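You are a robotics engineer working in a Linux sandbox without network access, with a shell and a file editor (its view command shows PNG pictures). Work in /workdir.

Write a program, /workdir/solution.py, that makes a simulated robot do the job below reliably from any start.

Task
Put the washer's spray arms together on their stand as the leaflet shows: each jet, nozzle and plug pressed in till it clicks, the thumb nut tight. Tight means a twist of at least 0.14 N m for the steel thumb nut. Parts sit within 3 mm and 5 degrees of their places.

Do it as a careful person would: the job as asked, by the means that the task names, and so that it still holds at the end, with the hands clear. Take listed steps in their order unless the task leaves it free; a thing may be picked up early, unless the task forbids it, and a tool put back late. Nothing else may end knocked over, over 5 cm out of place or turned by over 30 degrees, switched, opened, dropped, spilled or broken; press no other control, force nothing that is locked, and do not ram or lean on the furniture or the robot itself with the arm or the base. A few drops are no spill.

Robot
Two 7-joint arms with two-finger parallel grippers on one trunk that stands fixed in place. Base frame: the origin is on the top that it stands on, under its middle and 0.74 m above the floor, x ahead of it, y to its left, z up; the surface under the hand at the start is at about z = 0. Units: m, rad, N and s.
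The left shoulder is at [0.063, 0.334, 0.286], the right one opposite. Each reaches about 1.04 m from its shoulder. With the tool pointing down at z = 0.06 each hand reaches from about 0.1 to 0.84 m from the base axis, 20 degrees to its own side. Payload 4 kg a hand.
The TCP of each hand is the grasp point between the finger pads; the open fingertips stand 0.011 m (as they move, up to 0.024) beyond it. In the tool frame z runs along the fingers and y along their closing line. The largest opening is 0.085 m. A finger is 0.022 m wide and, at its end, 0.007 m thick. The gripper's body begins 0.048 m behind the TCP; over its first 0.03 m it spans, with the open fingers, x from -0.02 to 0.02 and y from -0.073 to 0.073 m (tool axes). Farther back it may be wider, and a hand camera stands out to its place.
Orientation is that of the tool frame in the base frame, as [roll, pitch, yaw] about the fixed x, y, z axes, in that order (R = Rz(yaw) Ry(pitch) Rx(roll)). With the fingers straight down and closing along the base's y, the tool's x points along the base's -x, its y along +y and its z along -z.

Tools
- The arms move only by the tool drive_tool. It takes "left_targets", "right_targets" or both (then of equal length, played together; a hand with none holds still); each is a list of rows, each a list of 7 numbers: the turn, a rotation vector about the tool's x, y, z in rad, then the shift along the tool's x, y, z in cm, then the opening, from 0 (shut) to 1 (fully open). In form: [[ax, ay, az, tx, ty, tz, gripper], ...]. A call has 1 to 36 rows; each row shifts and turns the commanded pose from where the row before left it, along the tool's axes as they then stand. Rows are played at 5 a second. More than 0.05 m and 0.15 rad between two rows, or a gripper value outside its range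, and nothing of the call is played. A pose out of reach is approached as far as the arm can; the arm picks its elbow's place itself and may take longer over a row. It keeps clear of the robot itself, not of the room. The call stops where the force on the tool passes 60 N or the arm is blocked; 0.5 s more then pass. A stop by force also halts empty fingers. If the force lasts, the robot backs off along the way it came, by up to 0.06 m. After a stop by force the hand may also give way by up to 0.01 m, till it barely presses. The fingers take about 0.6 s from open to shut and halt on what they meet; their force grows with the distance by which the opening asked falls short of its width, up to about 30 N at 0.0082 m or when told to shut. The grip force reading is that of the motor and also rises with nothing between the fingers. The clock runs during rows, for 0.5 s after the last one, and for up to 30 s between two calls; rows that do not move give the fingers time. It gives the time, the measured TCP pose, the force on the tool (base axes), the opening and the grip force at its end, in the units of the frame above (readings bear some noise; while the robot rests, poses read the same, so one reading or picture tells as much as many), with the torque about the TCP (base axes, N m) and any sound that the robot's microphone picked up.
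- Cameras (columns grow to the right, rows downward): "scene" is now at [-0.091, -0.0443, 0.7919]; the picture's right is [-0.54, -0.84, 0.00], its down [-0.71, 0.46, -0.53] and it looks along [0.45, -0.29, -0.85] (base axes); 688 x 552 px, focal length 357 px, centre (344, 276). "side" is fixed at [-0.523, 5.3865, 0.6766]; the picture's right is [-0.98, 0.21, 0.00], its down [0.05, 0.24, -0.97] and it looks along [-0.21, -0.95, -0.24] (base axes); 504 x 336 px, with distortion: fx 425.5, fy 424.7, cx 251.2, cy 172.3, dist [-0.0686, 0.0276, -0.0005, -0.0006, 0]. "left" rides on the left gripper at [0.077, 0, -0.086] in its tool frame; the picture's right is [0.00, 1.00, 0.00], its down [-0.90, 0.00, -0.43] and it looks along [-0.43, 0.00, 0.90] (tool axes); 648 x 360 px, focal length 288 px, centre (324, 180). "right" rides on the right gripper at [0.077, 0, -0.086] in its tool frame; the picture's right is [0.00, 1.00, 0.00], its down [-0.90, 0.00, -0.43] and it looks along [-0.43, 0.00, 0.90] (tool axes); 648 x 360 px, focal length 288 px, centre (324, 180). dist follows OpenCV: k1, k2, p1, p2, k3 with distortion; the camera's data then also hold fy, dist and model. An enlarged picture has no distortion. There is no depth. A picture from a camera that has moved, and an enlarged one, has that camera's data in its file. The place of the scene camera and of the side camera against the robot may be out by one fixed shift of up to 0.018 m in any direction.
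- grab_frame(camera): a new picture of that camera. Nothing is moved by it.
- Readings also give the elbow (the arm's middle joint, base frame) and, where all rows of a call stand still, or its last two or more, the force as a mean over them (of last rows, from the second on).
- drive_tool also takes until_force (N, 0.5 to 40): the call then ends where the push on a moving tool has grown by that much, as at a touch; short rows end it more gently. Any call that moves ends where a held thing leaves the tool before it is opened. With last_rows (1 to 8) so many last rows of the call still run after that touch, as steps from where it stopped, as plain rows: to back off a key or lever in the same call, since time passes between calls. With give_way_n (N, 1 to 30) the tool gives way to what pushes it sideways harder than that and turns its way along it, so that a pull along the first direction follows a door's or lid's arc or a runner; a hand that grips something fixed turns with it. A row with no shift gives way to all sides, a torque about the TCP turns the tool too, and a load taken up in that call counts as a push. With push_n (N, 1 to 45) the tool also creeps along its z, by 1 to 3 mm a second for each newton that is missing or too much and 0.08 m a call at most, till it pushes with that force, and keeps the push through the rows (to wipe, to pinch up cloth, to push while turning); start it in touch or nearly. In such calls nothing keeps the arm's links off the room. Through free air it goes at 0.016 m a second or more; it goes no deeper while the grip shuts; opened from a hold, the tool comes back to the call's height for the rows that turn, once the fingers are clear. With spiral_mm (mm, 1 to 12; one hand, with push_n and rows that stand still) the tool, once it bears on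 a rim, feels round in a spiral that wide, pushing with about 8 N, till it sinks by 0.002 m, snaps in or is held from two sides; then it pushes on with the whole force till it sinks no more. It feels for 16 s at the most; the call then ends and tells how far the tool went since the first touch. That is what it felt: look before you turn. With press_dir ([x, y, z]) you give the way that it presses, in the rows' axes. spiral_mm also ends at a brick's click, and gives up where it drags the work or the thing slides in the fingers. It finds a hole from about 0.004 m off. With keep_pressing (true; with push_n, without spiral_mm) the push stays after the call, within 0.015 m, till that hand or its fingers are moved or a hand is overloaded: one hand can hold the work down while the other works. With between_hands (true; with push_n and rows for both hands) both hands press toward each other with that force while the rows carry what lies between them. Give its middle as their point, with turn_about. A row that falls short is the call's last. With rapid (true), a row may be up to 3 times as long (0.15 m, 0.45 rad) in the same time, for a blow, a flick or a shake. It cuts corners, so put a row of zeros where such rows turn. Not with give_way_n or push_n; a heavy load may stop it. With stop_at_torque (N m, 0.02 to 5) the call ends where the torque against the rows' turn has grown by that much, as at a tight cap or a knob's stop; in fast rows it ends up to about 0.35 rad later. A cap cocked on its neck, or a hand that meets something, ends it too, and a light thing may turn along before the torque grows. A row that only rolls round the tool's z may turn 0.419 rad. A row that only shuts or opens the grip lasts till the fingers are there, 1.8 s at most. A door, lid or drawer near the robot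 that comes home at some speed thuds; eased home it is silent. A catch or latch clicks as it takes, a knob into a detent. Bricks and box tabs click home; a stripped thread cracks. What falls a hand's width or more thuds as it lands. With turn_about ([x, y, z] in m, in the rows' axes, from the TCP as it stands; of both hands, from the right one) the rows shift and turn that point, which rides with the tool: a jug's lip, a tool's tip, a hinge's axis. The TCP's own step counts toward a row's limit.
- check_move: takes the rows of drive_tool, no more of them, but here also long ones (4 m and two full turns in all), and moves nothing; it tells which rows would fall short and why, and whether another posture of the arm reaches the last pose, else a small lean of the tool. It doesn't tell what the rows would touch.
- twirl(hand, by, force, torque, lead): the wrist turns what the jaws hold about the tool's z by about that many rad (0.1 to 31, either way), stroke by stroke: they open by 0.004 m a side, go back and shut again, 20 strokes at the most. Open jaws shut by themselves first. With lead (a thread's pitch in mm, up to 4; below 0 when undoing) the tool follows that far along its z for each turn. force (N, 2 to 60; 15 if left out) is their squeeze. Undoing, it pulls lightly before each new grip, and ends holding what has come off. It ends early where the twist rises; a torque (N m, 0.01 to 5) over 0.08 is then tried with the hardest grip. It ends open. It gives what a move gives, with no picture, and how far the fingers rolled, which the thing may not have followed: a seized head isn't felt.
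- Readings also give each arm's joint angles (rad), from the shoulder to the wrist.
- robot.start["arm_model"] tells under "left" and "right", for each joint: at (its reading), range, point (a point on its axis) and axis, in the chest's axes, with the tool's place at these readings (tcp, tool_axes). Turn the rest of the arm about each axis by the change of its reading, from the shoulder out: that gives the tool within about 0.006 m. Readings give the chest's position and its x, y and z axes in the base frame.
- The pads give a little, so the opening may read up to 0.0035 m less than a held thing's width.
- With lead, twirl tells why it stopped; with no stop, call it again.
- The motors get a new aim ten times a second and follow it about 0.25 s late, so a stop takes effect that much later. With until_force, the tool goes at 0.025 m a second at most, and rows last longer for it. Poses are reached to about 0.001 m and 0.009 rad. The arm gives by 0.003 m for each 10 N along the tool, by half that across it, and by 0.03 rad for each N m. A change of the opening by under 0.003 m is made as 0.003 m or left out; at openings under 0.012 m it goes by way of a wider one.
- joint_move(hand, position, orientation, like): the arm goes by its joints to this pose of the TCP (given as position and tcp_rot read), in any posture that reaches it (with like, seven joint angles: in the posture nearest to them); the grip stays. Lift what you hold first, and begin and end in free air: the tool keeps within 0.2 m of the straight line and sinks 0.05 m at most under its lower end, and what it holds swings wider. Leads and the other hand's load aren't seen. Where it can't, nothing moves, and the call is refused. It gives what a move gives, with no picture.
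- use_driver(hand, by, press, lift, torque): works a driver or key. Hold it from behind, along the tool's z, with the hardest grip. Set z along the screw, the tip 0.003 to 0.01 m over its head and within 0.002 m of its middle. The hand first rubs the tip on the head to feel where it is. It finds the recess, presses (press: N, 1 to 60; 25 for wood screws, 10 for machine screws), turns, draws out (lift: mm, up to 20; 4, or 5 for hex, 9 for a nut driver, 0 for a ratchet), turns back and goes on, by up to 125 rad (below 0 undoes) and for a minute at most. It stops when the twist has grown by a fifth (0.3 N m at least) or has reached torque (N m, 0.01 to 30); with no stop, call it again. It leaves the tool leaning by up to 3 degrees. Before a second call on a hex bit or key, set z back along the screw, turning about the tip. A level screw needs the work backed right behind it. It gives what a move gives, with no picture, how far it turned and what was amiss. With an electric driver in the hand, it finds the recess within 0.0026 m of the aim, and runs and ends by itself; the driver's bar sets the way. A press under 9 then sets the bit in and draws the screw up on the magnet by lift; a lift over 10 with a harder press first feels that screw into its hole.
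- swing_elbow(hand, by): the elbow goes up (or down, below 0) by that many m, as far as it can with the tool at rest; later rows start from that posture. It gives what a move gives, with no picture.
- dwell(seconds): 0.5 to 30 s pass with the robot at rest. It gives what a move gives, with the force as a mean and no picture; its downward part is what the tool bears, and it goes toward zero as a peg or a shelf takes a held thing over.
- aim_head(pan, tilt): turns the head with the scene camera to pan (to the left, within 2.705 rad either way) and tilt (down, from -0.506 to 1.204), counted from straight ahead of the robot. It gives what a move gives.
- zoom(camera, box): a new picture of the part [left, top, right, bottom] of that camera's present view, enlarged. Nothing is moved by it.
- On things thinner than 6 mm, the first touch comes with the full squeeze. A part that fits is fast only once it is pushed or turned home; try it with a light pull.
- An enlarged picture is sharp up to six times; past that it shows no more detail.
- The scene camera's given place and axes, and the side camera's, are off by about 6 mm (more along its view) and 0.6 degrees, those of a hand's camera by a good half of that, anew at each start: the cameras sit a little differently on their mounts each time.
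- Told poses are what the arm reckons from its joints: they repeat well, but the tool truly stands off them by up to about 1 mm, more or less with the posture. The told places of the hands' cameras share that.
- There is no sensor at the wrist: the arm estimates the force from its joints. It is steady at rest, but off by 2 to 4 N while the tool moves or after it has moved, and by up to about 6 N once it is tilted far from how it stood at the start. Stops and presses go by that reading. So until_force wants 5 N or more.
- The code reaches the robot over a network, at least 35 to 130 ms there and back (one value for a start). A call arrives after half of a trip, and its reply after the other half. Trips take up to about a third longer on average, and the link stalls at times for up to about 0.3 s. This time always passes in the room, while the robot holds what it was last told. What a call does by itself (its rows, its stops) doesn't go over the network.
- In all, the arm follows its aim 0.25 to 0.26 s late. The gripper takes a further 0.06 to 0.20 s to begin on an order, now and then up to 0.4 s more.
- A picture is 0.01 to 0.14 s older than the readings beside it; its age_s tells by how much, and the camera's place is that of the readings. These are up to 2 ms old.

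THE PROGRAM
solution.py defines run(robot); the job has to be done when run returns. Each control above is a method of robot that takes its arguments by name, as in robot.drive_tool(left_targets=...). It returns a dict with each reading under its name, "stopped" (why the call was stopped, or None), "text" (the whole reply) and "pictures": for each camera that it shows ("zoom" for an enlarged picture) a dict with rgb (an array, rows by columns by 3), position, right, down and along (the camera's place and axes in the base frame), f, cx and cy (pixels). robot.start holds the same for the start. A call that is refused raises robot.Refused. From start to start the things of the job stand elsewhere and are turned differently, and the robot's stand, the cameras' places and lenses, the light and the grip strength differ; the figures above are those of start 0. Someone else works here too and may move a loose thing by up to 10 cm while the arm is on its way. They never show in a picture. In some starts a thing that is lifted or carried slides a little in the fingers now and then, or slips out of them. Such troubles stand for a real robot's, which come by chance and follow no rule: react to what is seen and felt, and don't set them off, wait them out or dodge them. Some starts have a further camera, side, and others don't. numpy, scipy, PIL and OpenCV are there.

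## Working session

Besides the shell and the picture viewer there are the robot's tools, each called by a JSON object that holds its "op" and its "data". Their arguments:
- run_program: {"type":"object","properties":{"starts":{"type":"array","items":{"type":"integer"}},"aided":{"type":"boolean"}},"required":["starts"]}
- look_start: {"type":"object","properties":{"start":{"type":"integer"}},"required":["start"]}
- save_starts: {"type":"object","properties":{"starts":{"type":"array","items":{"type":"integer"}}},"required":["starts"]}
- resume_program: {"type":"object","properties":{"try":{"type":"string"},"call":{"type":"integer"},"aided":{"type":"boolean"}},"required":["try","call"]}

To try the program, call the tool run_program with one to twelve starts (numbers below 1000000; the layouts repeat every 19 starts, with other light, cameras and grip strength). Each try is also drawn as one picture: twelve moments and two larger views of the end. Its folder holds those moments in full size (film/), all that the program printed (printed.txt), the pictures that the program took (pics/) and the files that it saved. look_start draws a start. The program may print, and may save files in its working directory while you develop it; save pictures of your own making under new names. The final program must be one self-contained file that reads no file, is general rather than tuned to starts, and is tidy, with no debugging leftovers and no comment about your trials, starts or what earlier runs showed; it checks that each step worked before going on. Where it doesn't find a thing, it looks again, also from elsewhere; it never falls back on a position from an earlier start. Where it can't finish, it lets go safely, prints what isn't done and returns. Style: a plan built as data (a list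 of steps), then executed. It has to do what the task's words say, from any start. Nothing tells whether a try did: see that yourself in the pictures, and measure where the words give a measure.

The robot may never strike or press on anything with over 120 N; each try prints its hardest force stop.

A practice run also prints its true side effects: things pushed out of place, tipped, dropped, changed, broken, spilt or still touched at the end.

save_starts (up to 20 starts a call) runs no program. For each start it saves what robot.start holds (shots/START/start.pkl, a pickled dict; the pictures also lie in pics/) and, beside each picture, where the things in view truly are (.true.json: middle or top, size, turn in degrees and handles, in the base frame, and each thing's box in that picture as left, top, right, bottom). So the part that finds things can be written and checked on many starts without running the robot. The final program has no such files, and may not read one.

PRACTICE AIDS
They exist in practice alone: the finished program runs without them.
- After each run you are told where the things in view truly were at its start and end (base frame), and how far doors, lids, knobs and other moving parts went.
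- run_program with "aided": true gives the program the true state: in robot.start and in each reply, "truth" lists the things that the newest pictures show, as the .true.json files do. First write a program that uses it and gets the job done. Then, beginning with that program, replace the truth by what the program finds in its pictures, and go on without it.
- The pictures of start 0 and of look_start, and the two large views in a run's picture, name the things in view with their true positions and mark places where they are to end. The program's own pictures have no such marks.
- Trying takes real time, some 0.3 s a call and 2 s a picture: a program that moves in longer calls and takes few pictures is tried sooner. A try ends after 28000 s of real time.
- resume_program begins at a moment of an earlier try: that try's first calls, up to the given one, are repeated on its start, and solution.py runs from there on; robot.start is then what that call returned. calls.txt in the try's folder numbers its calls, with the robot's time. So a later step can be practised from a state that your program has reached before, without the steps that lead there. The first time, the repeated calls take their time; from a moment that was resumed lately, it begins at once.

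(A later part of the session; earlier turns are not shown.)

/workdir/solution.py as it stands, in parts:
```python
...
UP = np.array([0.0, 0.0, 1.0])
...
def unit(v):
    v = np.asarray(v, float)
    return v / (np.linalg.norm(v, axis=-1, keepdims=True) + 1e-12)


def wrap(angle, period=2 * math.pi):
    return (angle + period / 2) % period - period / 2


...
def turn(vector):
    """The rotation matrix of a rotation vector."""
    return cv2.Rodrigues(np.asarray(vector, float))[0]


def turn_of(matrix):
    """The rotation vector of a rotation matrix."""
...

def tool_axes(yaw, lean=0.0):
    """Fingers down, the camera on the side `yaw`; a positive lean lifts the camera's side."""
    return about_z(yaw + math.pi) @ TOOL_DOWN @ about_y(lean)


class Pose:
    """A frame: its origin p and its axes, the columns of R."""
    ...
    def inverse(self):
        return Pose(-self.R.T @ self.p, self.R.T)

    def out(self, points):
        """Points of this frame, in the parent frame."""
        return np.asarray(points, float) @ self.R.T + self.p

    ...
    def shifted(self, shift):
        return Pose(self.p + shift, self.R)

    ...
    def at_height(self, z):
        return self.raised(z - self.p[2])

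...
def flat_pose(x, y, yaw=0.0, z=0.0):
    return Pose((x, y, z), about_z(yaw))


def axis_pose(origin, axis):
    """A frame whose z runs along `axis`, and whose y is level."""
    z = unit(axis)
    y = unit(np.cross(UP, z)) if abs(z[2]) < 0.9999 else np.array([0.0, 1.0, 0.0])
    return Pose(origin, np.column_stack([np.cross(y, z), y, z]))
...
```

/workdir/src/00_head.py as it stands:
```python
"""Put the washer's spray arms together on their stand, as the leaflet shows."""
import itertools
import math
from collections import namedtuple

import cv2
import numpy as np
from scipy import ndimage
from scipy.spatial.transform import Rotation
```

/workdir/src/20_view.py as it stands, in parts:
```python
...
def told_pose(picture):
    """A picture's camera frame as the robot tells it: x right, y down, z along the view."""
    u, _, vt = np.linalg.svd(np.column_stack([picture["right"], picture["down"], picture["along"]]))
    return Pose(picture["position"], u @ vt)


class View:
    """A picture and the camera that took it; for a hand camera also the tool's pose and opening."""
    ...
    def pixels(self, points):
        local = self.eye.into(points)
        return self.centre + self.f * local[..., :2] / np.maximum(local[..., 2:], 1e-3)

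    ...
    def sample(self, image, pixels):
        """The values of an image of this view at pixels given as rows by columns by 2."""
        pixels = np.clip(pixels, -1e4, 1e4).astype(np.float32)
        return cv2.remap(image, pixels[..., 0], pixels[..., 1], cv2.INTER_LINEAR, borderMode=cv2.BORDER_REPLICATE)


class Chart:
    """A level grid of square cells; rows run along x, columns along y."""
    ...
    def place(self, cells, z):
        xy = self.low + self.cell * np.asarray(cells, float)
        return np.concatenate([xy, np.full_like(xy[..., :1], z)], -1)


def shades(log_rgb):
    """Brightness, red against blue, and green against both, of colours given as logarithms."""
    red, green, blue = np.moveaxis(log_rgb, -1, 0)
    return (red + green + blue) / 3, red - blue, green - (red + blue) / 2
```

View /workdir/pics/m.png

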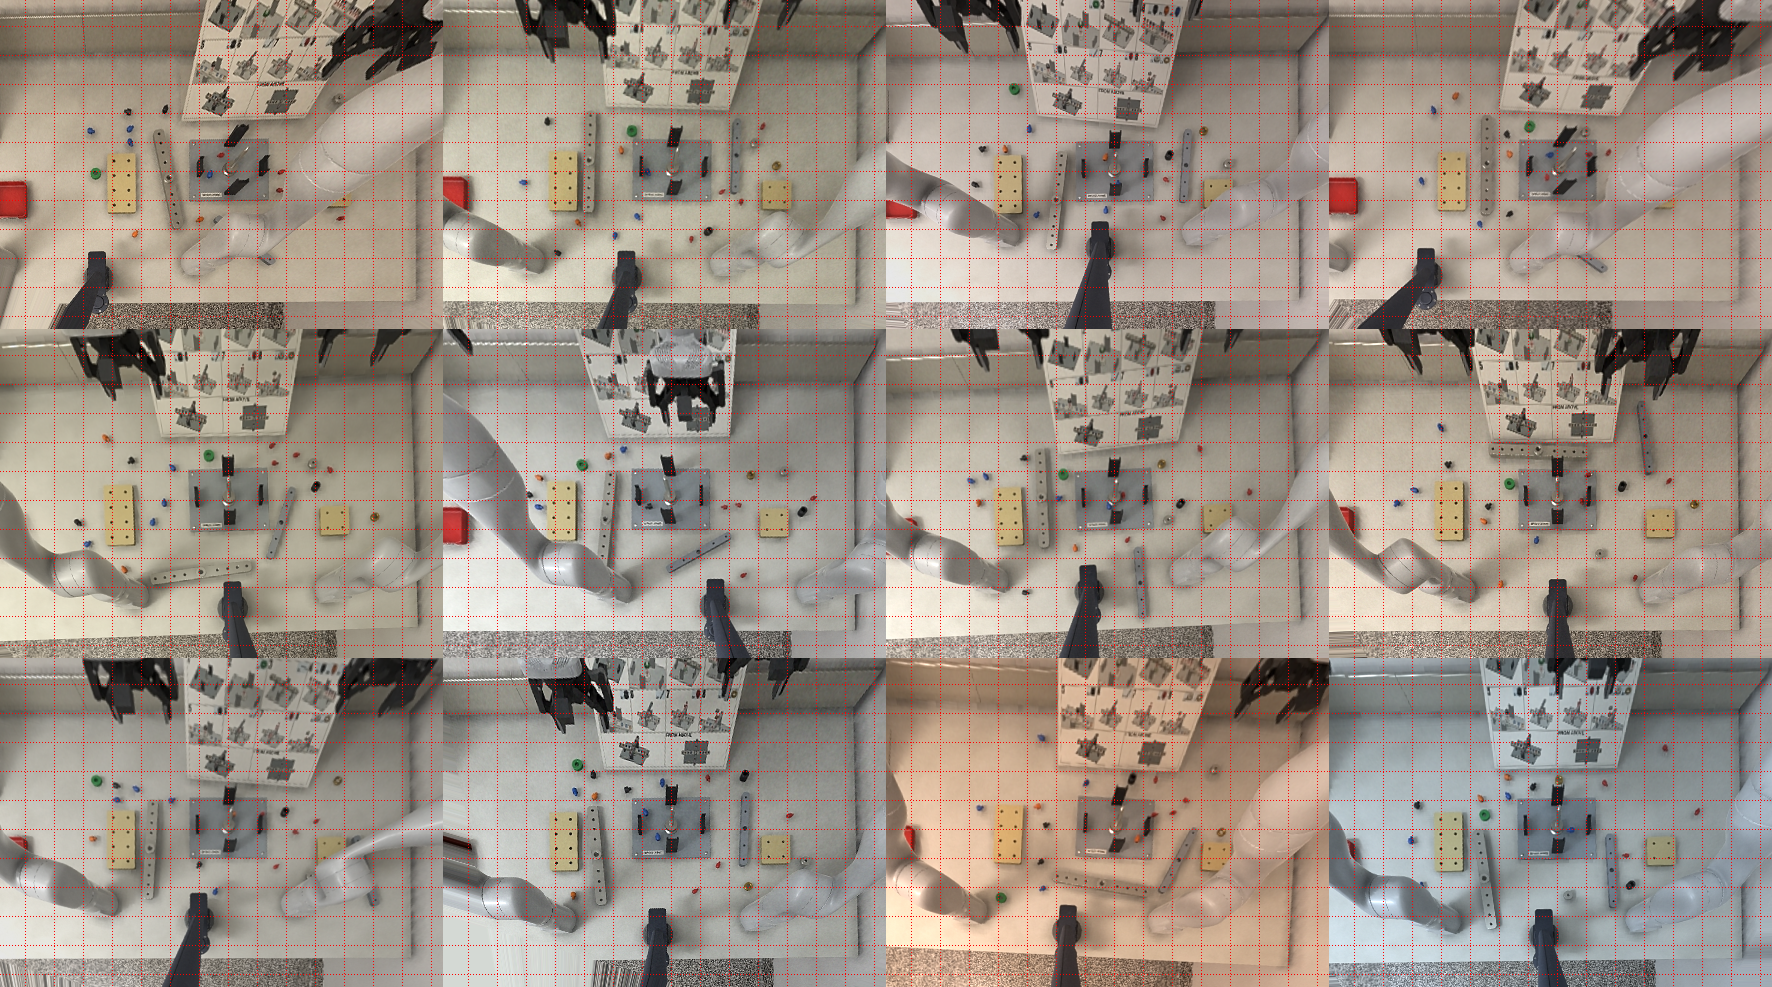

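```bash
cd /workdir; cat > src/30_solids.py <<'E'
# ---------------------------------------------------------------- solids

Solid = namedtuple("Solid", "pose half is_round margin")


def block(frame, low, high, margin=0.0):
    """A box between two corners of a frame."""
    low, high = np.array(low, float), np.array(high, float)
    return Solid(Pose(frame.out((low + high) / 2), frame.R), np.abs(high - low) / 2, False, margin)


def drum(frame, radius, bottom, top, margin=0.0):
    """A cylinder round a frame's z."""
    centre = frame.out((0.0, 0.0, (bottom + top) / 2))
    return Solid(Pose(centre, frame.R), np.array([radius, radius, (top - bottom) / 2]), True, margin)


def rod(a, b, radius, margin=0.0):
    a, b = np.array(a, float), np.array(b, float)
    return drum(axis_pose(a, b - a), radius, 0.0, np.linalg.norm(b - a), margin)


def moved(solids, frame):
    return [solid._replace(pose=frame * solid.pose) for solid in solids]


def surface(solid, spacing):
    """Points spread over the surface of a solid."""
    ticks = [np.linspace(-h, h, max(2, math.ceil(2 * h / spacing) + 1)) for h in solid.half]
    if solid.is_round:
        radius = solid.half[0]
        angles = np.linspace(0, 2 * math.pi, max(8, math.ceil(2 * math.pi * radius / spacing)), endpoint=False)
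        points = [(radius * math.cos(a), radius * math.sin(a), z) for a in angles for z in ticks[2]]
        points += [(0.0, 0.0, ticks[2][0]), (0.0, 0.0, ticks[2][-1])]
    else:
        points = np.stack(np.meshgrid(*ticks), -1).reshape(-1, 3)
        points = points[np.isclose(np.abs(points), solid.half).any(1)]
    return solid.pose.out(points)


class Solids:
    """A set of solids, to measure distances to and to test lines of sight against."""

    def __init__(self, solids):
        self.origins = np.array([s.pose.p for s in solids]).reshape(-1, 3)
        self.axes = np.array([s.pose.R for s in solids]).reshape(-1, 3, 3)
        self.halves = np.array([s.half for s in solids]).reshape(-1, 3)
        self.is_round = np.array([s.is_round for s in solids], bool)
        self.margins = np.array([s.margin for s in solids])

    def distances(self, points, which=slice(None)):
        """Solids by points: the distance between them, less the solid's margin."""
        local = (points[None] - self.origins[which, None]) @ self.axes[which]
        over = np.abs(local) - self.halves[which, None]
        is_round = self.is_round[which]
        radial = np.hypot(local[is_round, :, 0], local[is_round, :, 1]) - self.halves[which][is_round, :1]
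        over[is_round, :, 0], over[is_round, :, 1] = radial, -1.0
        outside = np.maximum(over, 0.0)
        depth = np.minimum(np.maximum(np.maximum(over[..., 0], over[..., 1]), over[..., 2]), 0.0)
        return np.sqrt(np.einsum("ijk,ijk->ij", outside, outside)) + depth - self.margins[which, None]

    def clearance(self, points, radii=0.0, enough=0.03):
        """The least gap between balls and the solids; no more than `enough` is told."""
        middle = (points.min(0) + points.max(0)) / 2
        reach = (np.linalg.norm(points - middle, axis=1) + radii).max()
        near = self.distances(middle[None])[:, 0] < reach + enough
        return min(enough, (self.distances(points, near) - radii).min()) if near.any() else enough

    def hide(self, eye, points, grow=0.0):
        """Which of the points cannot be seen from `eye`."""
        flat = np.reshape(points, (-1, 3))
        hidden = np.zeros(len(flat), bool)
        for origin, axes, half, is_round in zip(self.origins, self.axes, self.halves + grow, self.is_round):
            start, ray = (eye - origin) @ axes, (flat - eye) @ axes + 1e-12
            first, second = (-half - start) / ray, (half - start) / ray
            enter, leave = np.minimum(first, second), np.maximum(first, second)
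            if is_round:
                a, b = ray[:, 0] ** 2 + ray[:, 1] ** 2, ray[:, :2] @ start[:2]
                square = b * b - a * (start[:2] @ start[:2] - half[0] ** 2)
                root = np.sign(square) * np.sqrt(np.abs(square))
                enter[:, :2], leave[:, :2] = ((-b - root) / a)[:, None], ((-b + root) / a)[:, None]
            enter = np.maximum(np.maximum(enter[:, 0], enter[:, 1]), np.maximum(enter[:, 2], 0.0))
            hidden |= enter < np.minimum(np.minimum(leave[:, 0], leave[:, 1]), np.minimum(leave[:, 2], 1.0))
        return hidden.reshape(np.shape(points)[:-1])
E
cat > src/40_robot_model.py <<'E'
# ---------------------------------------------------------------- the robot's shape and kinematics

WIDEST = 0.085
PAD_HALF_WIDTH, PAD_THICKNESS, PAD_LENGTH = 0.011, 0.007, 0.0375
LINK_RADII = (0.056, 0.052, 0.048)


def fingertip(opening):
    """How far the fingertips stand beyond the TCP."""
    return math.sqrt(0.05715 ** 2 - (opening / 2 - 0.005) ** 2) - 0.0328


def finger_solids(opening):
    tip, inner, tool = fingertip(opening), opening / 2, Pose()
    solids = []
    for side in (1, -1):
        solids += [block(tool, (-PAD_HALF_WIDTH, side * inner, tip - PAD_LENGTH),
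                         (PAD_HALF_WIDTH, side * (inner + PAD_THICKNESS), tip)),
                   block(tool, (-0.0085, side * (inner + PAD_THICKNESS), tip - PAD_LENGTH),
                         (0.0085, side * (inner + 0.0135), tip - 0.0065))]
    return solids


def palm_solids(opening):
    """The finger links and the palm, in the tool's frame."""
    tip, inner, tool = fingertip(opening), opening / 2, Pose()
    solids = [block(tool, (-0.019, -0.04, -0.1), (0.019, 0.04, -0.062)),
              block(tool, (-0.019, -0.02, -0.062), (0.019, 0.02, -0.046))]
    for side in (1, -1):
        hinge, knee = (0.0, side * (inner + 0.008), tip - 0.043), (0.0, side * (inner + 0.025), tip - 0.052)
        knuckle = (0.0, side * (0.057 + 0.11 * opening), -0.062 - 0.25 * opening)
        for a, b, half_width in ((hinge, knee, 0.0135), (knee, knuckle, 0.0135),
                                 (knuckle, (0.0, side * 0.03, -0.088), 0.008),
                                 (hinge, (0.0, side * 0.0127, -0.083), 0.0195)):
            length = np.linalg.norm(np.subtract(b, a))
            along = unit(np.subtract(b, a))
            frame = Pose(a, np.column_stack([(1.0, 0.0, 0.0), np.cross(along, (1.0, 0.0, 0.0)), along]))
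            solids.append(block(frame, (-half_width, -0.006, -0.005), (half_width, 0.006, length + 0.005)))
    return solids


def wrist_solids():
    """The gripper's body, and the cameras and the box that stand out from it, in the tool's frame."""
    tool = Pose()
    return [drum(tool, 0.039, -0.2, -0.098),
            block(tool, (-0.056, -0.019, -0.118), (-0.031, 0.019, -0.08)),
            block(CAMERA_MOUNT, (-0.015, -0.014, -0.027), (0.015, 0.014, -0.001)),
            rod((0.037, 0.0, -0.118), (0.07, 0.0, -0.103), 0.007),
            block(tool, (0.036, -0.046, -0.166), (0.081, 0.046, -0.134))]


@functools.lru_cache(maxsize=None)
def hand_balls(opening_mm):
    """The hand as clusters of (points, radius) in the tool's frame: fingers, palm and wrist."""
    opening = opening_mm / 1000
    return [(np.vstack([surface(solid, spacing) for solid in solids]), radius)
            for solids, spacing, radius in ((finger_solids(opening), 0.0075, 0.0),
                                            (palm_solids(opening), 0.014, 0.002),
                                            (wrist_solids(), 0.018, 0.004))]


class Chain:
    """The kinematics of one arm."""

    def __init__(self, model, chest):
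        self.axes = unit(model["axis"]) @ chest.R.T
        self.points = chest.out(model["point"])
        self.zero = np.array(model["at"])
        self.limits = np.array(model["range"])
        self.tool = chest * Pose(model["tcp"], Rotation.from_matrix(np.transpose(model["tool_axes"])).as_matrix())
        self.shoulder = self.points[1]
        self.upper, self.fore, self.hand = np.linalg.norm(
            np.diff([self.shoulder, self.points[3], self.points[5], self.tool.p], axis=0), axis=1)

    def forward(self, joints):
        """The tool's pose, the joints' places and the Jacobian."""
        R, shift, axes, points = np.eye(3), np.zeros(3), np.empty((7, 3)), np.empty((7, 3))
        for i, angle in enumerate(joints - self.zero):
            axes[i], points[i] = R @ self.axes[i], shift + R @ self.points[i]
            R = R @ turn(self.axes[i] * angle)
            shift = points[i] - R @ self.points[i]
        tool = Pose(shift, R) * self.tool
        return tool, points, np.vstack([np.cross(axes, tool.p - points).T, axes.T])

    def follow(self, joints, goal):
        """The joints after the least motion that brings the tool to a pose close by, and the joints' places.
        None where that leads out of reach or to a joint's end."""
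        for _ in range(8):
            tool, points, jacobian = self.forward(joints)
            error = np.concatenate([goal.p - tool.p, turn_of(goal.R @ tool.R.T)])
            if np.abs(error).max() < 0.002:
                return joints, points
            step = jacobian.T @ np.linalg.solve(jacobian @ jacobian.T + 2e-4 * np.eye(6), error)
            step *= min(1.0, 0.3 / np.abs(step).max())
            slack = np.minimum(joints + step - self.limits[:, 0], self.limits[:, 1] - joints - step)
            before = np.minimum(joints - self.limits[:, 0], self.limits[:, 1] - joints)
            if np.any((slack < 0.03) & (slack < before - 0.01)):
                return None
            joints = joints + step
        return None

    def elbow_up(self, pose):
        """Elbow, wrist and how far the joints are from their ends (rad), with the elbow as high as it goes."""
        wrist = pose.p - self.hand * pose.R[:, 2]
        span = np.linalg.norm(wrist - self.shoulder)
        cosine = (span ** 2 - self.upper ** 2 - self.fore ** 2) / (2 * self.upper * self.fore)
        if abs(cosine) >= 1:
            return None, wrist, -1.0
        bend, line = math.acos(cosine), (wrist - self.shoulder) / span
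        elbow = (self.shoulder + line * self.upper * (self.upper + self.fore * cosine) / span
                 + unit(UP - line * line[2]) * self.upper * self.fore * math.sin(bend) / span)
        wrist_bend = math.acos(np.clip(unit(wrist - elbow) @ pose.R[:, 2], -1, 1))
        return elbow, wrist, min(self.limits[3, 1] - bend, bend - 0.2, self.limits[5, 1] - wrist_bend)

    def swivel(self, joints):
        """How far the elbow is swung from its highest place, in m."""
        tool, points, _ = self.forward(joints)
        elbow = self.elbow_up(tool)[0]
        return 0.0 if elbow is None else float(np.linalg.norm(elbow - points[3]))

    def links(self, elbow, wrist, pose):
        """Upper arm, forearm and wrist as (from, to, radius)."""
        flange = pose.out((0.0, 0.0, -0.2))
        return list(zip((self.shoulder, elbow, wrist), (elbow, wrist, flange), LINK_RADII))


def link_balls(links):
    steps = np.linspace(0.0, 1.0, 9)[:, None]
    return (np.vstack([a + steps * (b - a) for a, b, _ in links]),
            np.repeat([radius for _, _, radius in links], len(steps)))


def yaw_and_lean(pose):
    return math.atan2(pose.R[0, 1], -pose.R[1, 1]), math.atan2(pose.R[2, 0], -pose.R[2, 2])


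def straight(start, goal, step=0.045, angle=0.14):
    """Poses along the straight way to a goal."""
    shift, rotation = goal.p - start.p, turn_of(start.R.T @ goal.R)
    count = max(1, math.ceil(np.linalg.norm(shift) / step), math.ceil(np.linalg.norm(rotation) / angle))
    return [Pose(start.p + shift * k / count, start.R @ turn(rotation * k / count)) for k in range(1, count + 1)]


def sweep(start, goal, long_way, pivot, righted):
    """Poses from start to goal that turn about the upright the short or the long way round,
    straight or in an arc about `pivot`, and `righted` with the fingers down halfway."""
    (yaw0, lean0), (yaw1, lean1) = yaw_and_lean(start), yaw_and_lean(goal)
    swing = wrap(yaw1 - yaw0)
    swing -= long_way * math.copysign(2 * math.pi, swing)
    rolls = [turn_of(tool_axes(y, lean).T @ pose.R) for y, lean, pose in ((yaw0, lean0, start), (yaw1, lean1, goal))]
    t = np.linspace(0.0, 1.0, 121)
    points = start.p + t[:, None] * (goal.p - start.p)
    if pivot is not None:
        a, b = (complex(*(pose.p - pivot)[:2]) for pose in (start, goal))
        arc = a * np.exp(t * np.log(b / a))
        points[:, 0], points[:, 1] = pivot[0] + arc.real, pivot[1] + arc.imag
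    leans = np.interp(t, (0, 0.3, 0.7, 1), (lean0, 0, 0, lean1)) if righted else lean0 + t * (lean1 - lean0)
    rows = np.maximum(np.linalg.norm(np.diff(points, axis=0), axis=1) / 0.046,
                      np.hypot(np.diff(leans), (abs(swing) + np.linalg.norm(rolls[1] - rolls[0])) * t[1]) / 0.142)
    rows = np.concatenate([[0.0], np.cumsum(rows + 1e-9)])
    marks = np.interp(np.linspace(0, rows[-1], math.ceil(rows[-1]) + 1)[1:], rows, t)
    return [Pose([np.interp(m, t, points[:, k]) for k in range(3)],
                 tool_axes(yaw0 + m * swing, np.interp(m, t, leans)) @ turn((1 - m) * rolls[0] + m * rolls[1]))
            for m in marks]
E
sed -i 's/^import itertools/import functools\nimport itertools/' src/00_head.py
cat > src/60_arm.py <<'E'
# ---------------------------------------------------------------- one arm


class Setback(Exception):
    """A step did not work this time."""


class Arm:
    """One arm with its hand and camera: plans its ways, drives it and keeps its readings."""

    def __init__(self, robot, side, readings, bench):
        self.robot, self.side, self.readings, self.bench = robot, side, readings, bench
        chest = Pose(readings["chest position"], np.transpose(readings["chest axes"]))
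        self.chain = Chain(readings["arm_model"][side], chest)
        self.mount = CAMERA_MOUNT
        self.aim = self.measured()
        self.drift = np.zeros(3)
        self.grip = self.opening = self.width
        self.load = None
        self.other = None
        self.note_camera(readings["pictures"].get(side))

    # readings

    def reading(self, name):
        return self.readings[f"{self.side}_{name}"]

    def measured(self):
        return Pose(self.reading("position"), Rotation.from_euler("xyz", self.reading("tcp_rot")).as_matrix())

    @property
    def pose(self):
        """Where the tool is, in the frame in which the pictures are measured."""
        return self.aim.shifted(self.drift)

    @property
    def joints(self):
        return np.array(self.reading("joint angles"))

    @property
    def width(self):
        return self.reading("gripper_width")

    @property
    def force(self):
        return np.array(self.reading("force"))

    def call(self, control, **arguments):
        reply = getattr(self.robot, control)(**arguments)
        self.readings.update((key, value) for key, value in reply.items() if key != "pictures")
        return reply

    # pictures

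    def note_camera(self, picture):
        """The tool's pose as a picture's camera tells it, which is steadier than the tool's own reading."""
        if picture is None:
            return None
        tool = told_pose(picture) * CAMERA_MOUNT.inverse()
        if np.linalg.norm(tool.p - self.aim.p) < 0.005:
            self.drift = tool.p - self.aim.p
        return tool

    def look(self, box):
        picture = self.call("zoom", camera=self.side, box=[float(edge) for edge in box])["pictures"]["zoom"]
        tool = self.note_camera(picture)
        return View(picture, tool * self.mount, tool, self.width)

    # room

    def solids(self):
        tool, points, _ = self.chain.forward(self.joints)
        hand = finger_solids(self.width) + palm_solids(self.width) + wrist_solids()
        links = [rod(a - 0.03 * unit(b - a), b + 0.03 * unit(b - a), radius)
                 for a, b, radius in self.chain.links(points[3], points[5], tool)]
        return [solid._replace(margin=0.015) for solid in moved(hand, self.pose) + links]

    def obstacles(self, without=(), with_other=True):
        """What the hand, and what the arm's links, have to keep off."""
        shared = self.bench.solids(without) + [self.other.foot()] + (self.other.solids() if with_other else [])
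        return Solids(shared + [self.foot()]), Solids(shared)

    def foot(self):
        return drum(Pose((*self.chain.points[0][:2], 0.0)), 0.055, 0.0, self.chain.shoulder[2] + 0.06, 0.008)

    def hand_gap(self, pose, opening, solids, load=None):
        """The least gap between the hand with its load and the solids, or the table under all but the fingers."""
        clusters = hand_balls(round(opening * 1000))
        gap = min(pose.out(points)[:, 2].min() - radius for points, radius in clusters[1:])
        for points, radius in clusters + ([] if load is None else [(load, 0.0)]):
            gap = min(gap, solids.clearance(pose.out(points), radius))
            if gap < 0:
                break
        return gap

    def ease(self, pose, obstacles):
        """How far the joints are from their ends at a pose, in rad; below zero where the arm cannot take it."""
        elbow, wrist, slack = self.chain.elbow_up(pose)
        if slack > 0 and obstacles[1].clearance(*link_balls(self.chain.links(elbow, wrist, pose))) < 0.01:
            return -1.0
        return slack

    def joints_along(self, joints, poses, solids):
        """The joints at the end of a way, or None if the arm cannot follow it with its links in the clear."""
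        for pose in poses:
            reached = self.chain.follow(joints, pose)
            if reached is None:
                return None
            joints, points = reached
            if solids.clearance(*link_balls(self.chain.links(points[3], points[5], pose))) < 0.0:
                return None
        return joints

    def ways(self, start, goal, opening, solids, load):
        """Ways to a goal that keep the hand in the clear: up, across and down; the low and short ones first."""
        def free(poses, gap):
            return all(self.hand_gap(pose, opening, solids, load) >= gap for pose in poses)

        def halved(first, poses):
            return [straight(a, b, 1.0, 0.075)[0] for a, b in zip([first] + poses, poses)]

        near = np.linalg.norm(goal.p - start.p) < 0.05 and np.linalg.norm(turn_of(start.R.T @ goal.R)) < 0.3
        if near and free(straight(start, goal, 0.01), min(0.001, self.hand_gap(start, opening, solids, load))):
            yield straight(start, goal)
        lowest = max(start.p[2], goal.p[2], 0.06)
        heights = [lowest] + [z for z in (0.09, 0.13, 0.18, 0.24, 0.31, 0.38) if z > lowest + 0.015]
        found = []
        for height, long_way, righted, pivot in itertools.product(
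                heights, (False, True), (False, True), (None, self.chain.shoulder)):
            top, over = start.at_height(height), goal.at_height(height)
            across = sweep(top, over, long_way, pivot, righted)
            up = straight(start, top) if height > start.p[2] + 1e-4 else []
            down = straight(over, goal) if height > goal.p[2] + 1e-4 else []
            found.append((len(up + across + down) + 40 * height + (pivot is not None), up, top, across, down))
        for _, up, top, across, down in sorted(found, key=lambda way: way[0]):
            if (free(across[::-1], 0.012) and free(halved(top, across), 0.012)
                    and free(up[:-1] + halved(start, up), 0.0) and free(down + halved(across[-1], down), 0.0)):
                yield up + across + down

    def route(self, goal, then=(), opening=None, without=()):
        """A way to a goal that the arm can follow, with the poses `then` after it; None if there is none."""
        for_hand, for_links = self.obstacles(without)
        opening = max(self.opening, opening or 0.0)
        after = [pose for a, b in zip((goal, *then), then) for pose in straight(a, b)]
        refusals = 0
        for way in itertools.islice(self.ways(self.pose, goal, opening, for_hand, self.load), 24):
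            if self.joints_along(self.joints, way + after, for_links) is None:
                continue
            if self.in_reach(way + after):
                return way
            refusals += 1
            if refusals == 3:
                break
        return None

    def in_reach(self, poses):
        stride = math.ceil(len(poses) / 35)
        rows = self.rows(poses[stride - 1:-1:stride] + poses[-1:])
        return "fall short" not in self.call("check_move", **{f"{self.side}_targets": rows})["text"]

    # motion

    def rows(self, poses):
        rows, last = [], self.pose
        for pose in poses:
            step = last.inverse() * pose
            rows.append([float(x) for x in (*turn_of(step.R), *(100 * step.p), min(1.0, self.grip / WIDEST))])
            last = pose
        return rows

    def drive(self, poses, **options):
        """Play poses as rows. The reply of the last call; its "stopped" tells of a touch or a blocked way."""
        for first in range(0, len(poses), 36):
            some = poses[first:first + 36]
            reply = self.call("drive_tool", **{f"{self.side}_targets": self.rows(some)}, **options)
            self.aim = some[-1].shifted(-self.drift)
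            if "out of reach" in reply["text"]:
                reply["stopped"] = "out of reach"
            if reply["stopped"] or "push_n" in options:
                self.resume()
                break
        return reply

    def resume(self):
        """Take up the tool's pose after a call that ended somewhere else than its rows."""
        measured = self.measured()
        turned = np.linalg.norm(turn_of(self.aim.R.T @ measured.R)) > 0.012
        self.aim = Pose(measured.p, measured.R if turned else self.aim.R)

    def move(self, poses):
        reply = self.drive(poses)
        if reply["stopped"]:
            raise Setback(f"the {self.side} arm was stopped: {reply['stopped']}")

    def slide(self, goal, step=0.045):
        self.move(straight(self.pose, goal, step))

    def set_grip(self, opening):
        self.grip = opening
        self.move([self.pose])
        self.opening = max(self.width, opening)

    def raise_elbow(self):
        if self.chain.swivel(self.joints) > 0.09:
            self.call("swing_elbow", hand=self.side, by=0.3)

    def travel(self, goal, then=(), opening=None, without=()):
        """Go to a goal by a safe way, the fingers going to `opening` meanwhile. False if there is no such way."""
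        way = self.route(goal, then, opening, without)
        if way is None:
            return False
        if opening is not None:
            self.grip = self.opening = opening
        self.move(way)
        return True
E
cat > dev/survey_exp.py <<'E'
import pickle,time
from PIL import Image
class Bench0:
    def solids(s,without=()):
        S=s.stand
        return [block(S,(.41,-1,0),(.6,2,1.5)),block(S,(-1,-.8,0),(1,-.63,1.5)),block(S,(.12,-.32,0),(.42,.32,.27)),block(S,(-.11,-.14,0),(.11,.14,.12)),
          block(S,(-.2,.66,0),(.42,1.5,.28)),block(Pose(),(-.16,-.055,0),(.06,.055,.9))]
def run(robot):
    rd=dict(robot.start);b=Bench0();A={h:Arm(robot,h,rd,b) for h in('left','right')};A['left'].other=A['right'];A['right'].other=A['left']
    p=rd['pictures']['scene'];v=View(p,told_pose(p));ch=Chart((.1,-.8),(.7,.5),.004)
    L=v.sample(v.log,v.pixels(ch.points(.006)));L-=np.median(L.reshape(-1,3),0);br,w,g=shades(L)
    plate=np.clip((-w-0.06)/0.1,0,1)*(br<0.05)*(br>-1.0)*(w>-0.6)
    k=np.abs(np.stack(np.indices((91,91)),-1)*.004-.18);d=np.maximum(k[...,0]-.105,k[...,1]-.135)
    K=(d<0)/np.sum(d<0)-((d>0.004)&(d<.03))/np.sum((d>0.004)&(d<.03))
    S=cv2.filter2D(plate.astype(np.float32),-1,K.astype(np.float32),borderType=cv2.BORDER_CONSTANT)
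    b.stand=S=flat_pose(*ch.place(np.unravel_index(S.argmax(),S.shape),0)[:2])
    data=[];n=[0]
    def shot(a,box,tag):
        r=a.call('zoom',camera=a.side,box=box);p=r['pictures']['zoom'];a.note_camera(p)
        data.append(dict(tag=tag,side=a.side,pic=p,width=a.width,aim=(a.aim.p,a.aim.R),tcp=a.reading('position'),q=a.joints,truth=r.get('truth')))
    def view(a,X,yaws,height=.36,lean=.27,opening=None):
        for yaw in yaws:
            R=tool_axes(yaw,lean);eye=Pose((0,0,0),R)*CAMERA_MOUNT;ray=eye.R@[0,-70/288,1];T=Pose(np.array(X)-eye.p+ray*(height+eye.p[2])/ray[2],R)
            t=time.time()
            if a.ease(T,a.obstacles())>0.05 and a.travel(T,opening=opening):
                print('view',a.side,np.round(X,2),round(yaw,2),'clk',rd['clock'],'real %.1f'%(time.time()-t),a.joints,round(a.chain.swivel(a.joints),3));return True
            print('  no',a.side,np.round(X,2),round(yaw,2),'%.1f'%(time.time()-t))
        return False
    def park(a):
        y=np.clip(a.chain.shoulder[1]*1.3,S.p[1]-.48,1);print('park',a.side,a.travel(Pose((.36,y,.40),tool_axes(yaw_and_lean(a.pose)[0]))))
    for a in A.values(): shot(a,[130,190,518,360],'open')
    park(A['left'])
    for side,Y in(('right',-.22),('left',.27)):
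        a=A[side]
        if side=='left': park(A['right'])
        for X in(.17,-.04,-.25):
            if view(a,S.out((X,Y,0)),(math.pi,0,math.pi/2,-math.pi/2) if X>0 else (0,math.pi,math.pi/2,-math.pi/2),opening=.04 if X<0 else None):
                shot(a,[0,0,396,220],'scan');shot(a,[252,0,648,220],'scan')
                if -.1<X<0: shot(a,[216,185,432,305],'half')
        a.set_grip(0);shot(a,[243,185,405,275],'shut')
    data.append(dict(tag='meta',stand=S.p,start={k:v for k,v in robot.start.items()}))
    pickle.dump(data,open('data.pkl','wb'))
E
cat > dev/build.sh <<'E'
#!/bin/bash
cd /workdir; python3 - "$@" <<'P'
import glob,sys
parts=[open(f).read().strip('\n') for f in sorted(glob.glob('src/*.py'))+sys.argv[1:]]
open('solution.py','w').write(parts[0]+'\n\n'+'\n\n\n'.join(parts[1:])+'\n')
P
python3 -c "import ast;ast.parse(open('/workdir/solution.py').read())"
E
chmod +x dev/build.sh; dev/build.sh dev/survey_exp.py
```

```text
(no output)
```

{"op": "run_program", "data": {"starts": [0,9], "aided": true}}

```text
start 0: the program ran to its end; ended at 29 s after 30 calls; force stops 0; side effects: none; picture: runs/008_start0/film.png
truly, at the start (base frame, m): bearing ring middle [0.367, 0.009, 0.005], turned -168.0 degrees; wide wash arm middle [0.34, -0.239, 0.012], turned 12.0 degrees; spacer sleeve middle [0.504, -0.488, 0.011], turned 62.0 degrees; narrow rinse arm middle [0.13, -0.498, 0.008], turned 141.0 degrees; brass bush middle [0.397, -0.88, 0.004], turned -20.0 degrees; steel thumb nut middle [0.605, -0.815, 0.008], turned 159.0 degrees; red rinse nozzle middle [0.3, -0.622, 0.007], turned -102.0 degrees; red rinse nozzle middle [0.419, -0.417, 0.013], turned 101.0 degrees; red rinse nozzle middle [0.364, -0.627, 0.007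], turned -66.0 degrees; red rinse nozzle middle [0.202, -0.824, 0.007], turned 100.0 degrees; blue wash jet middle [0.469, -0.112, 0.009], turned -151.0 degrees; blue wash jet middle [0.355, -0.381, 0.015], turned -18.0 degrees; blue wash jet middle [0.511, 0.023, 0.009], turned -102.0 degrees; blue wash jet middle [0.517, -0.112, 0.009], turned -55.0 degrees; orange wash jet middle [0.158, -0.127, 0.009], turned -36.0 degrees; orange wash jet middle [0.202, -0.346, 0.009], turned 114.0 degrees
truly, at the end (base frame, m): bearing ring middle [0.367, 0.009, 0.005], turned -168.0 degrees; wide wash arm middle [0.34, -0.239, 0.012], turned 12.0 degrees; spacer sleeve middle [0.504, -0.488, 0.011], turned 62.0 degrees; narrow rinse arm middle [0.13, -0.498, 0.008], turned 141.0 degrees; brass bush middle [0.397, -0.88, 0.004], turned -20.0 degrees; steel thumb nut middle [0.605, -0.815, 0.008], turned 159.0 degrees; red rinse nozzle middle [0.3, -0.622, 0.007], turned -102.0 degrees; red rinse nozzle middle [0.419, -0.417, 0.013], turned 101.0 degrees; red rinse nozzle middle [0.364, -0.627, 0.007], turned -66.0 degrees; red rinse nozzle middle [0.202, -0.824, 0.007], turned 100.0 degrees; blue wash jet middle [0.469, -0.112, 0.009], turned -151.0 degrees; blue wash jet middle [0.355, -0.381, 0.015], turned -18.0 degrees; blue wash jet middle [0.511, 0.023, 0.009], turned -102.0 degrees; blue wash jet middle [0.517, -0.112, 0.009], turned -55.0 degrees; orange wash jet middle [0.158, -0.127, 0.009], turned -36.0 degrees; orange wash jet middle [0.202, -0.346, 0.009], turned 114.0 degrees
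park left False
  no right [ 0.56 -0.68  0.  ] 3.14 0.0
view right [ 0.56 -0.68  0.  ] 0 clk 6.5 real 3.7 [-0.773  0.428  0.068  1.171 -0.234  1.367  0.86 ] 0.004
view right [ 0.35 -0.68  0.  ] 0 clk 9.9 real 2.0 [-1.087  0.155  0.166  1.552 -0.288  1.361  1.299] 0.005
view right [ 0.14 -0.68  0.  ] 0 clk 12.4 real 1.3 [-1.442  0.124  0.421  1.599 -0.311  1.517  1.89 ] 0.013
park right True
  no left [ 0.56 -0.19  0.  ] 3.14 0.0
  no left [ 0.56 -0.19  0.  ] 0 0.3
  no left [ 0.56 -0.19  0.  ] 1.57 0.0
  no left [ 0.56 -0.19  0.  ] -1.57 0.2
  no left [ 0.35 -0.19  0.  ] 0 0.3
  no left [ 0.35 -0.19  0.  ] 3.14 0.0
  no left [ 0.35 -0.19  0.  ] 1.57 0.0
view left [ 0.35 -0.19  0.  ] -1.57 clk 23.0 real 2.9 [ 0.93   0.365  0.061  1.272 -0.197  1.3    0.73 ] 0.004
  no left [ 0.14 -0.19  0.  ] 0 0.0
view left [ 0.14 -0.19  0.  ] 3.14 clk 26.9 real 2.5 [ 1.021  0.712 -0.314  0.719 -0.054  1.813  1.861] 0.034

start 9: the program ran to its end; ended at 35 s after 36 calls; force stops 0; side effects: none; picture: runs/008_start9/film.png
truly, at the start (base frame, m): bearing ring middle [0.49, 0.455, 0.005], turned -167.0 degrees; wide wash arm middle [0.294, 0.366, 0.012], turned -5.0 degrees; spacer sleeve middle [0.327, -0.301, 0.011], turned 110.0 degrees; narrow rinse arm middle [0.187, 0.053, 0.008], turned 29.0 degrees; brass bush middle [0.458, -0.127, 0.004], turned -89.0 degrees; steel thumb nut middle [0.467, -0.241, 0.008], turned 26.0 degrees; red rinse nozzle middle [0.353, -0.083, 0.007], turned 75.0 degrees; red rinse nozzle middle [0.345, -0.034, 0.007], turned 83.0 degrees; red rinse nozzle middle [0.111, -0.101, 0.007], turned -59.0 degrees; red rinse nozzle middle [0.377, -0.343, 0.007], turned -68.0 degrees; blue wash jet middle [0.343, 0.598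, 0.009], turned -95.0 degrees; blue wash jet middle [0.542, 0.31, 0.009], turned -58.0 degrees; orange wash jet middle [0.52, 0.363, 0.009], turned -44.0 degrees; orange wash jet middle [0.444, 0.6, 0.009], turned 68.0 degrees; black end plug middle [0.382, 0.636, 0.009], turned 117.0 degrees; black end plug middle [0.341, 0.223, 0.015], turned 110.0 degrees
truly, at the end (base frame, m): bearing ring middle [0.49, 0.455, 0.005], turned -167.0 degrees; wide wash arm middle [0.294, 0.366, 0.012], turned -5.0 degrees; spacer sleeve middle [0.327, -0.301, 0.011], turned 110.0 degrees; narrow rinse arm middle [0.187, 0.053, 0.008], turned 29.0 degrees; brass bush middle [0.458, -0.127, 0.004], turned -89.0 degrees; steel thumb nut middle [0.467, -0.241, 0.008], turned 26.0 degrees; red rinse nozzle middle [0.353, -0.083, 0.007], turned 75.0 degrees; red rinse nozzle middle [0.345, -0.034, 0.007], turned 83.0 degrees; red rinse nozzle middle [0.111, -0.101, 0.007], turned -59.0 degrees; red rinse nozzle middle [0.377, -0.343, 0.007], turned -68.0 degrees; blue wash jet middle [0.343, 0.598, 0.009], turned -95.0 degrees; blue wash jet middle [0.542, 0.31, 0.009], turned -58.0 degrees; orange wash jet middle [0.52, 0.363, 0.009], turned -44.0 degrees; orange wash jet middle [0.444, 0.6, 0.009], turned 68.0 degrees; black end plug middle [0.382, 0.636, 0.009], turned 117.0 degrees; black end plug middle [0.341, 0.223, 0.015], turned 110.0 degrees
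park left True
  no right [ 0.54 -0.08  0.  ] 3.14 0.0
view right [ 0.54 -0.08  0.  ] 0 clk 7.7 real 4.4 [ 1.201  0.25   0.693  1.482 -0.017  1.232 -0.538] 0.052
view right [ 0.33 -0.08  0.  ] 0 clk 10.3 real 1.7 [ 1.569 -0.103  0.353  1.815  0.302  1.337 -1.274] 0.015
  no right [ 0.12 -0.08  0.  ] 0 0.0
view right [ 0.12 -0.08  0.  ] 3.14 clk 16.2 real 3.4 [ 1.628  0.065  0.853  1.672 -0.237  1.62   2.381] 0.022
park right True
  no left [0.54 0.41 0.  ] 3.14 0.0
view left [0.54 0.41 0.  ] 0 clk 25.5 real 3.5 [ 0.227  0.037  0.511  1.691 -0.099  1.164  0.314] 0.008
view left [0.33 0.41 0.  ] 0 clk 27.5 real 1.2 [ 0.208 -0.524  0.386  2.042  0.152  1.323  0.141] 0.16
  no left [0.12 0.41 0.  ] 0 0.0
view left [0.12 0.41 0.  ] 3.14 clk 33.3 real 3.3 [ 1.541 -0.77   0.859  1.894  0.377  1.974  2.368] 0.333
```

```bash
cd /workdir; ls runs; cat runs/008*/printed.txt | cut -c1-150
```

```text
002_start0
003_start0
004_start0
005_start0
006_start0
007_start0
008_start0
008_start9
park left False
  no right [ 0.56 -0.68  0.  ] 3.14 0.0
view right [ 0.56 -0.68  0.  ] 0 clk 6.5 real 3.7 [-0.773  0.428  0.068  1.171 -0.234  1.367  0.86 ] 0.004
view right [ 0.35 -0.68  0.  ] 0 clk 9.9 real 2.0 [-1.087  0.155  0.166  1.552 -0.288  1.361  1.299] 0.005
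view right [ 0.14 -0.68  0.  ] 0 clk 12.4 real 1.3 [-1.442  0.124  0.421  1.599 -0.311  1.517  1.89 ] 0.013
park right True
  no left [ 0.56 -0.19  0.  ] 3.14 0.0
  no left [ 0.56 -0.19  0.  ] 0 0.3
  no left [ 0.56 -0.19  0.  ] 1.57 0.0
  no left [ 0.56 -0.19  0.  ] -1.57 0.2
  no left [ 0.35 -0.19  0.  ] 0 0.3
  no left [ 0.35 -0.19  0.  ] 3.14 0.0
  no left [ 0.35 -0.19  0.  ] 1.57 0.0
view left [ 0.35 -0.19  0.  ] -1.57 clk 23.0 real 2.9 [ 0.93   0.365  0.061  1.272 -0.197  1.3    0.73 ] 0.004
  no left [ 0.14 -0.19  0.  ] 0 0.0
view left [ 0.14 -0.19  0.  ] 3.14 clk 26.9 real 2.5 [ 1.021  0.712 -0.314  0.719 -0.054  1.813  1.861] 0.034
park left True
  no right [ 0.54 -0.08  0.  ] 3.14 0.0
view right [ 0.54 -0.08  0.  ] 0 clk 7.7 real 4.4 [ 1.201  0.25   0.693  1.482 -0.017  1.232 -0.538] 0.052
view right [ 0.33 -0.08  0.  ] 0 clk 10.3 real 1.7 [ 1.569 -0.103  0.353  1.815  0.302  1.337 -1.274] 0.015
  no right [ 0.12 -0.08  0.  ] 0 0.0
view right [ 0.12 -0.08  0.  ] 3.14 clk 16.2 real 3.4 [ 1.628  0.065  0.853  1.672 -0.237  1.62   2.381] 0.022
park right True
  no left [0.54 0.41 0.  ] 3.14 0.0
view left [0.54 0.41 0.  ] 0 clk 25.5 real 3.5 [ 0.227  0.037  0.511  1.691 -0.099  1.164  0.314] 0.008
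view left [0.33 0.41 0.  ] 0 clk 27.5 real 1.2 [ 0.208 -0.524  0.386  2.042  0.152  1.323  0.141] 0.16
  no left [0.12 0.41 0.  ] 0 0.0
view left [0.12 0.41 0.  ] 3.14 clk 33.3 real 3.3 [ 1.541 -0.77   0.859  1.894  0.377  1.974  2.368] 0.333
```

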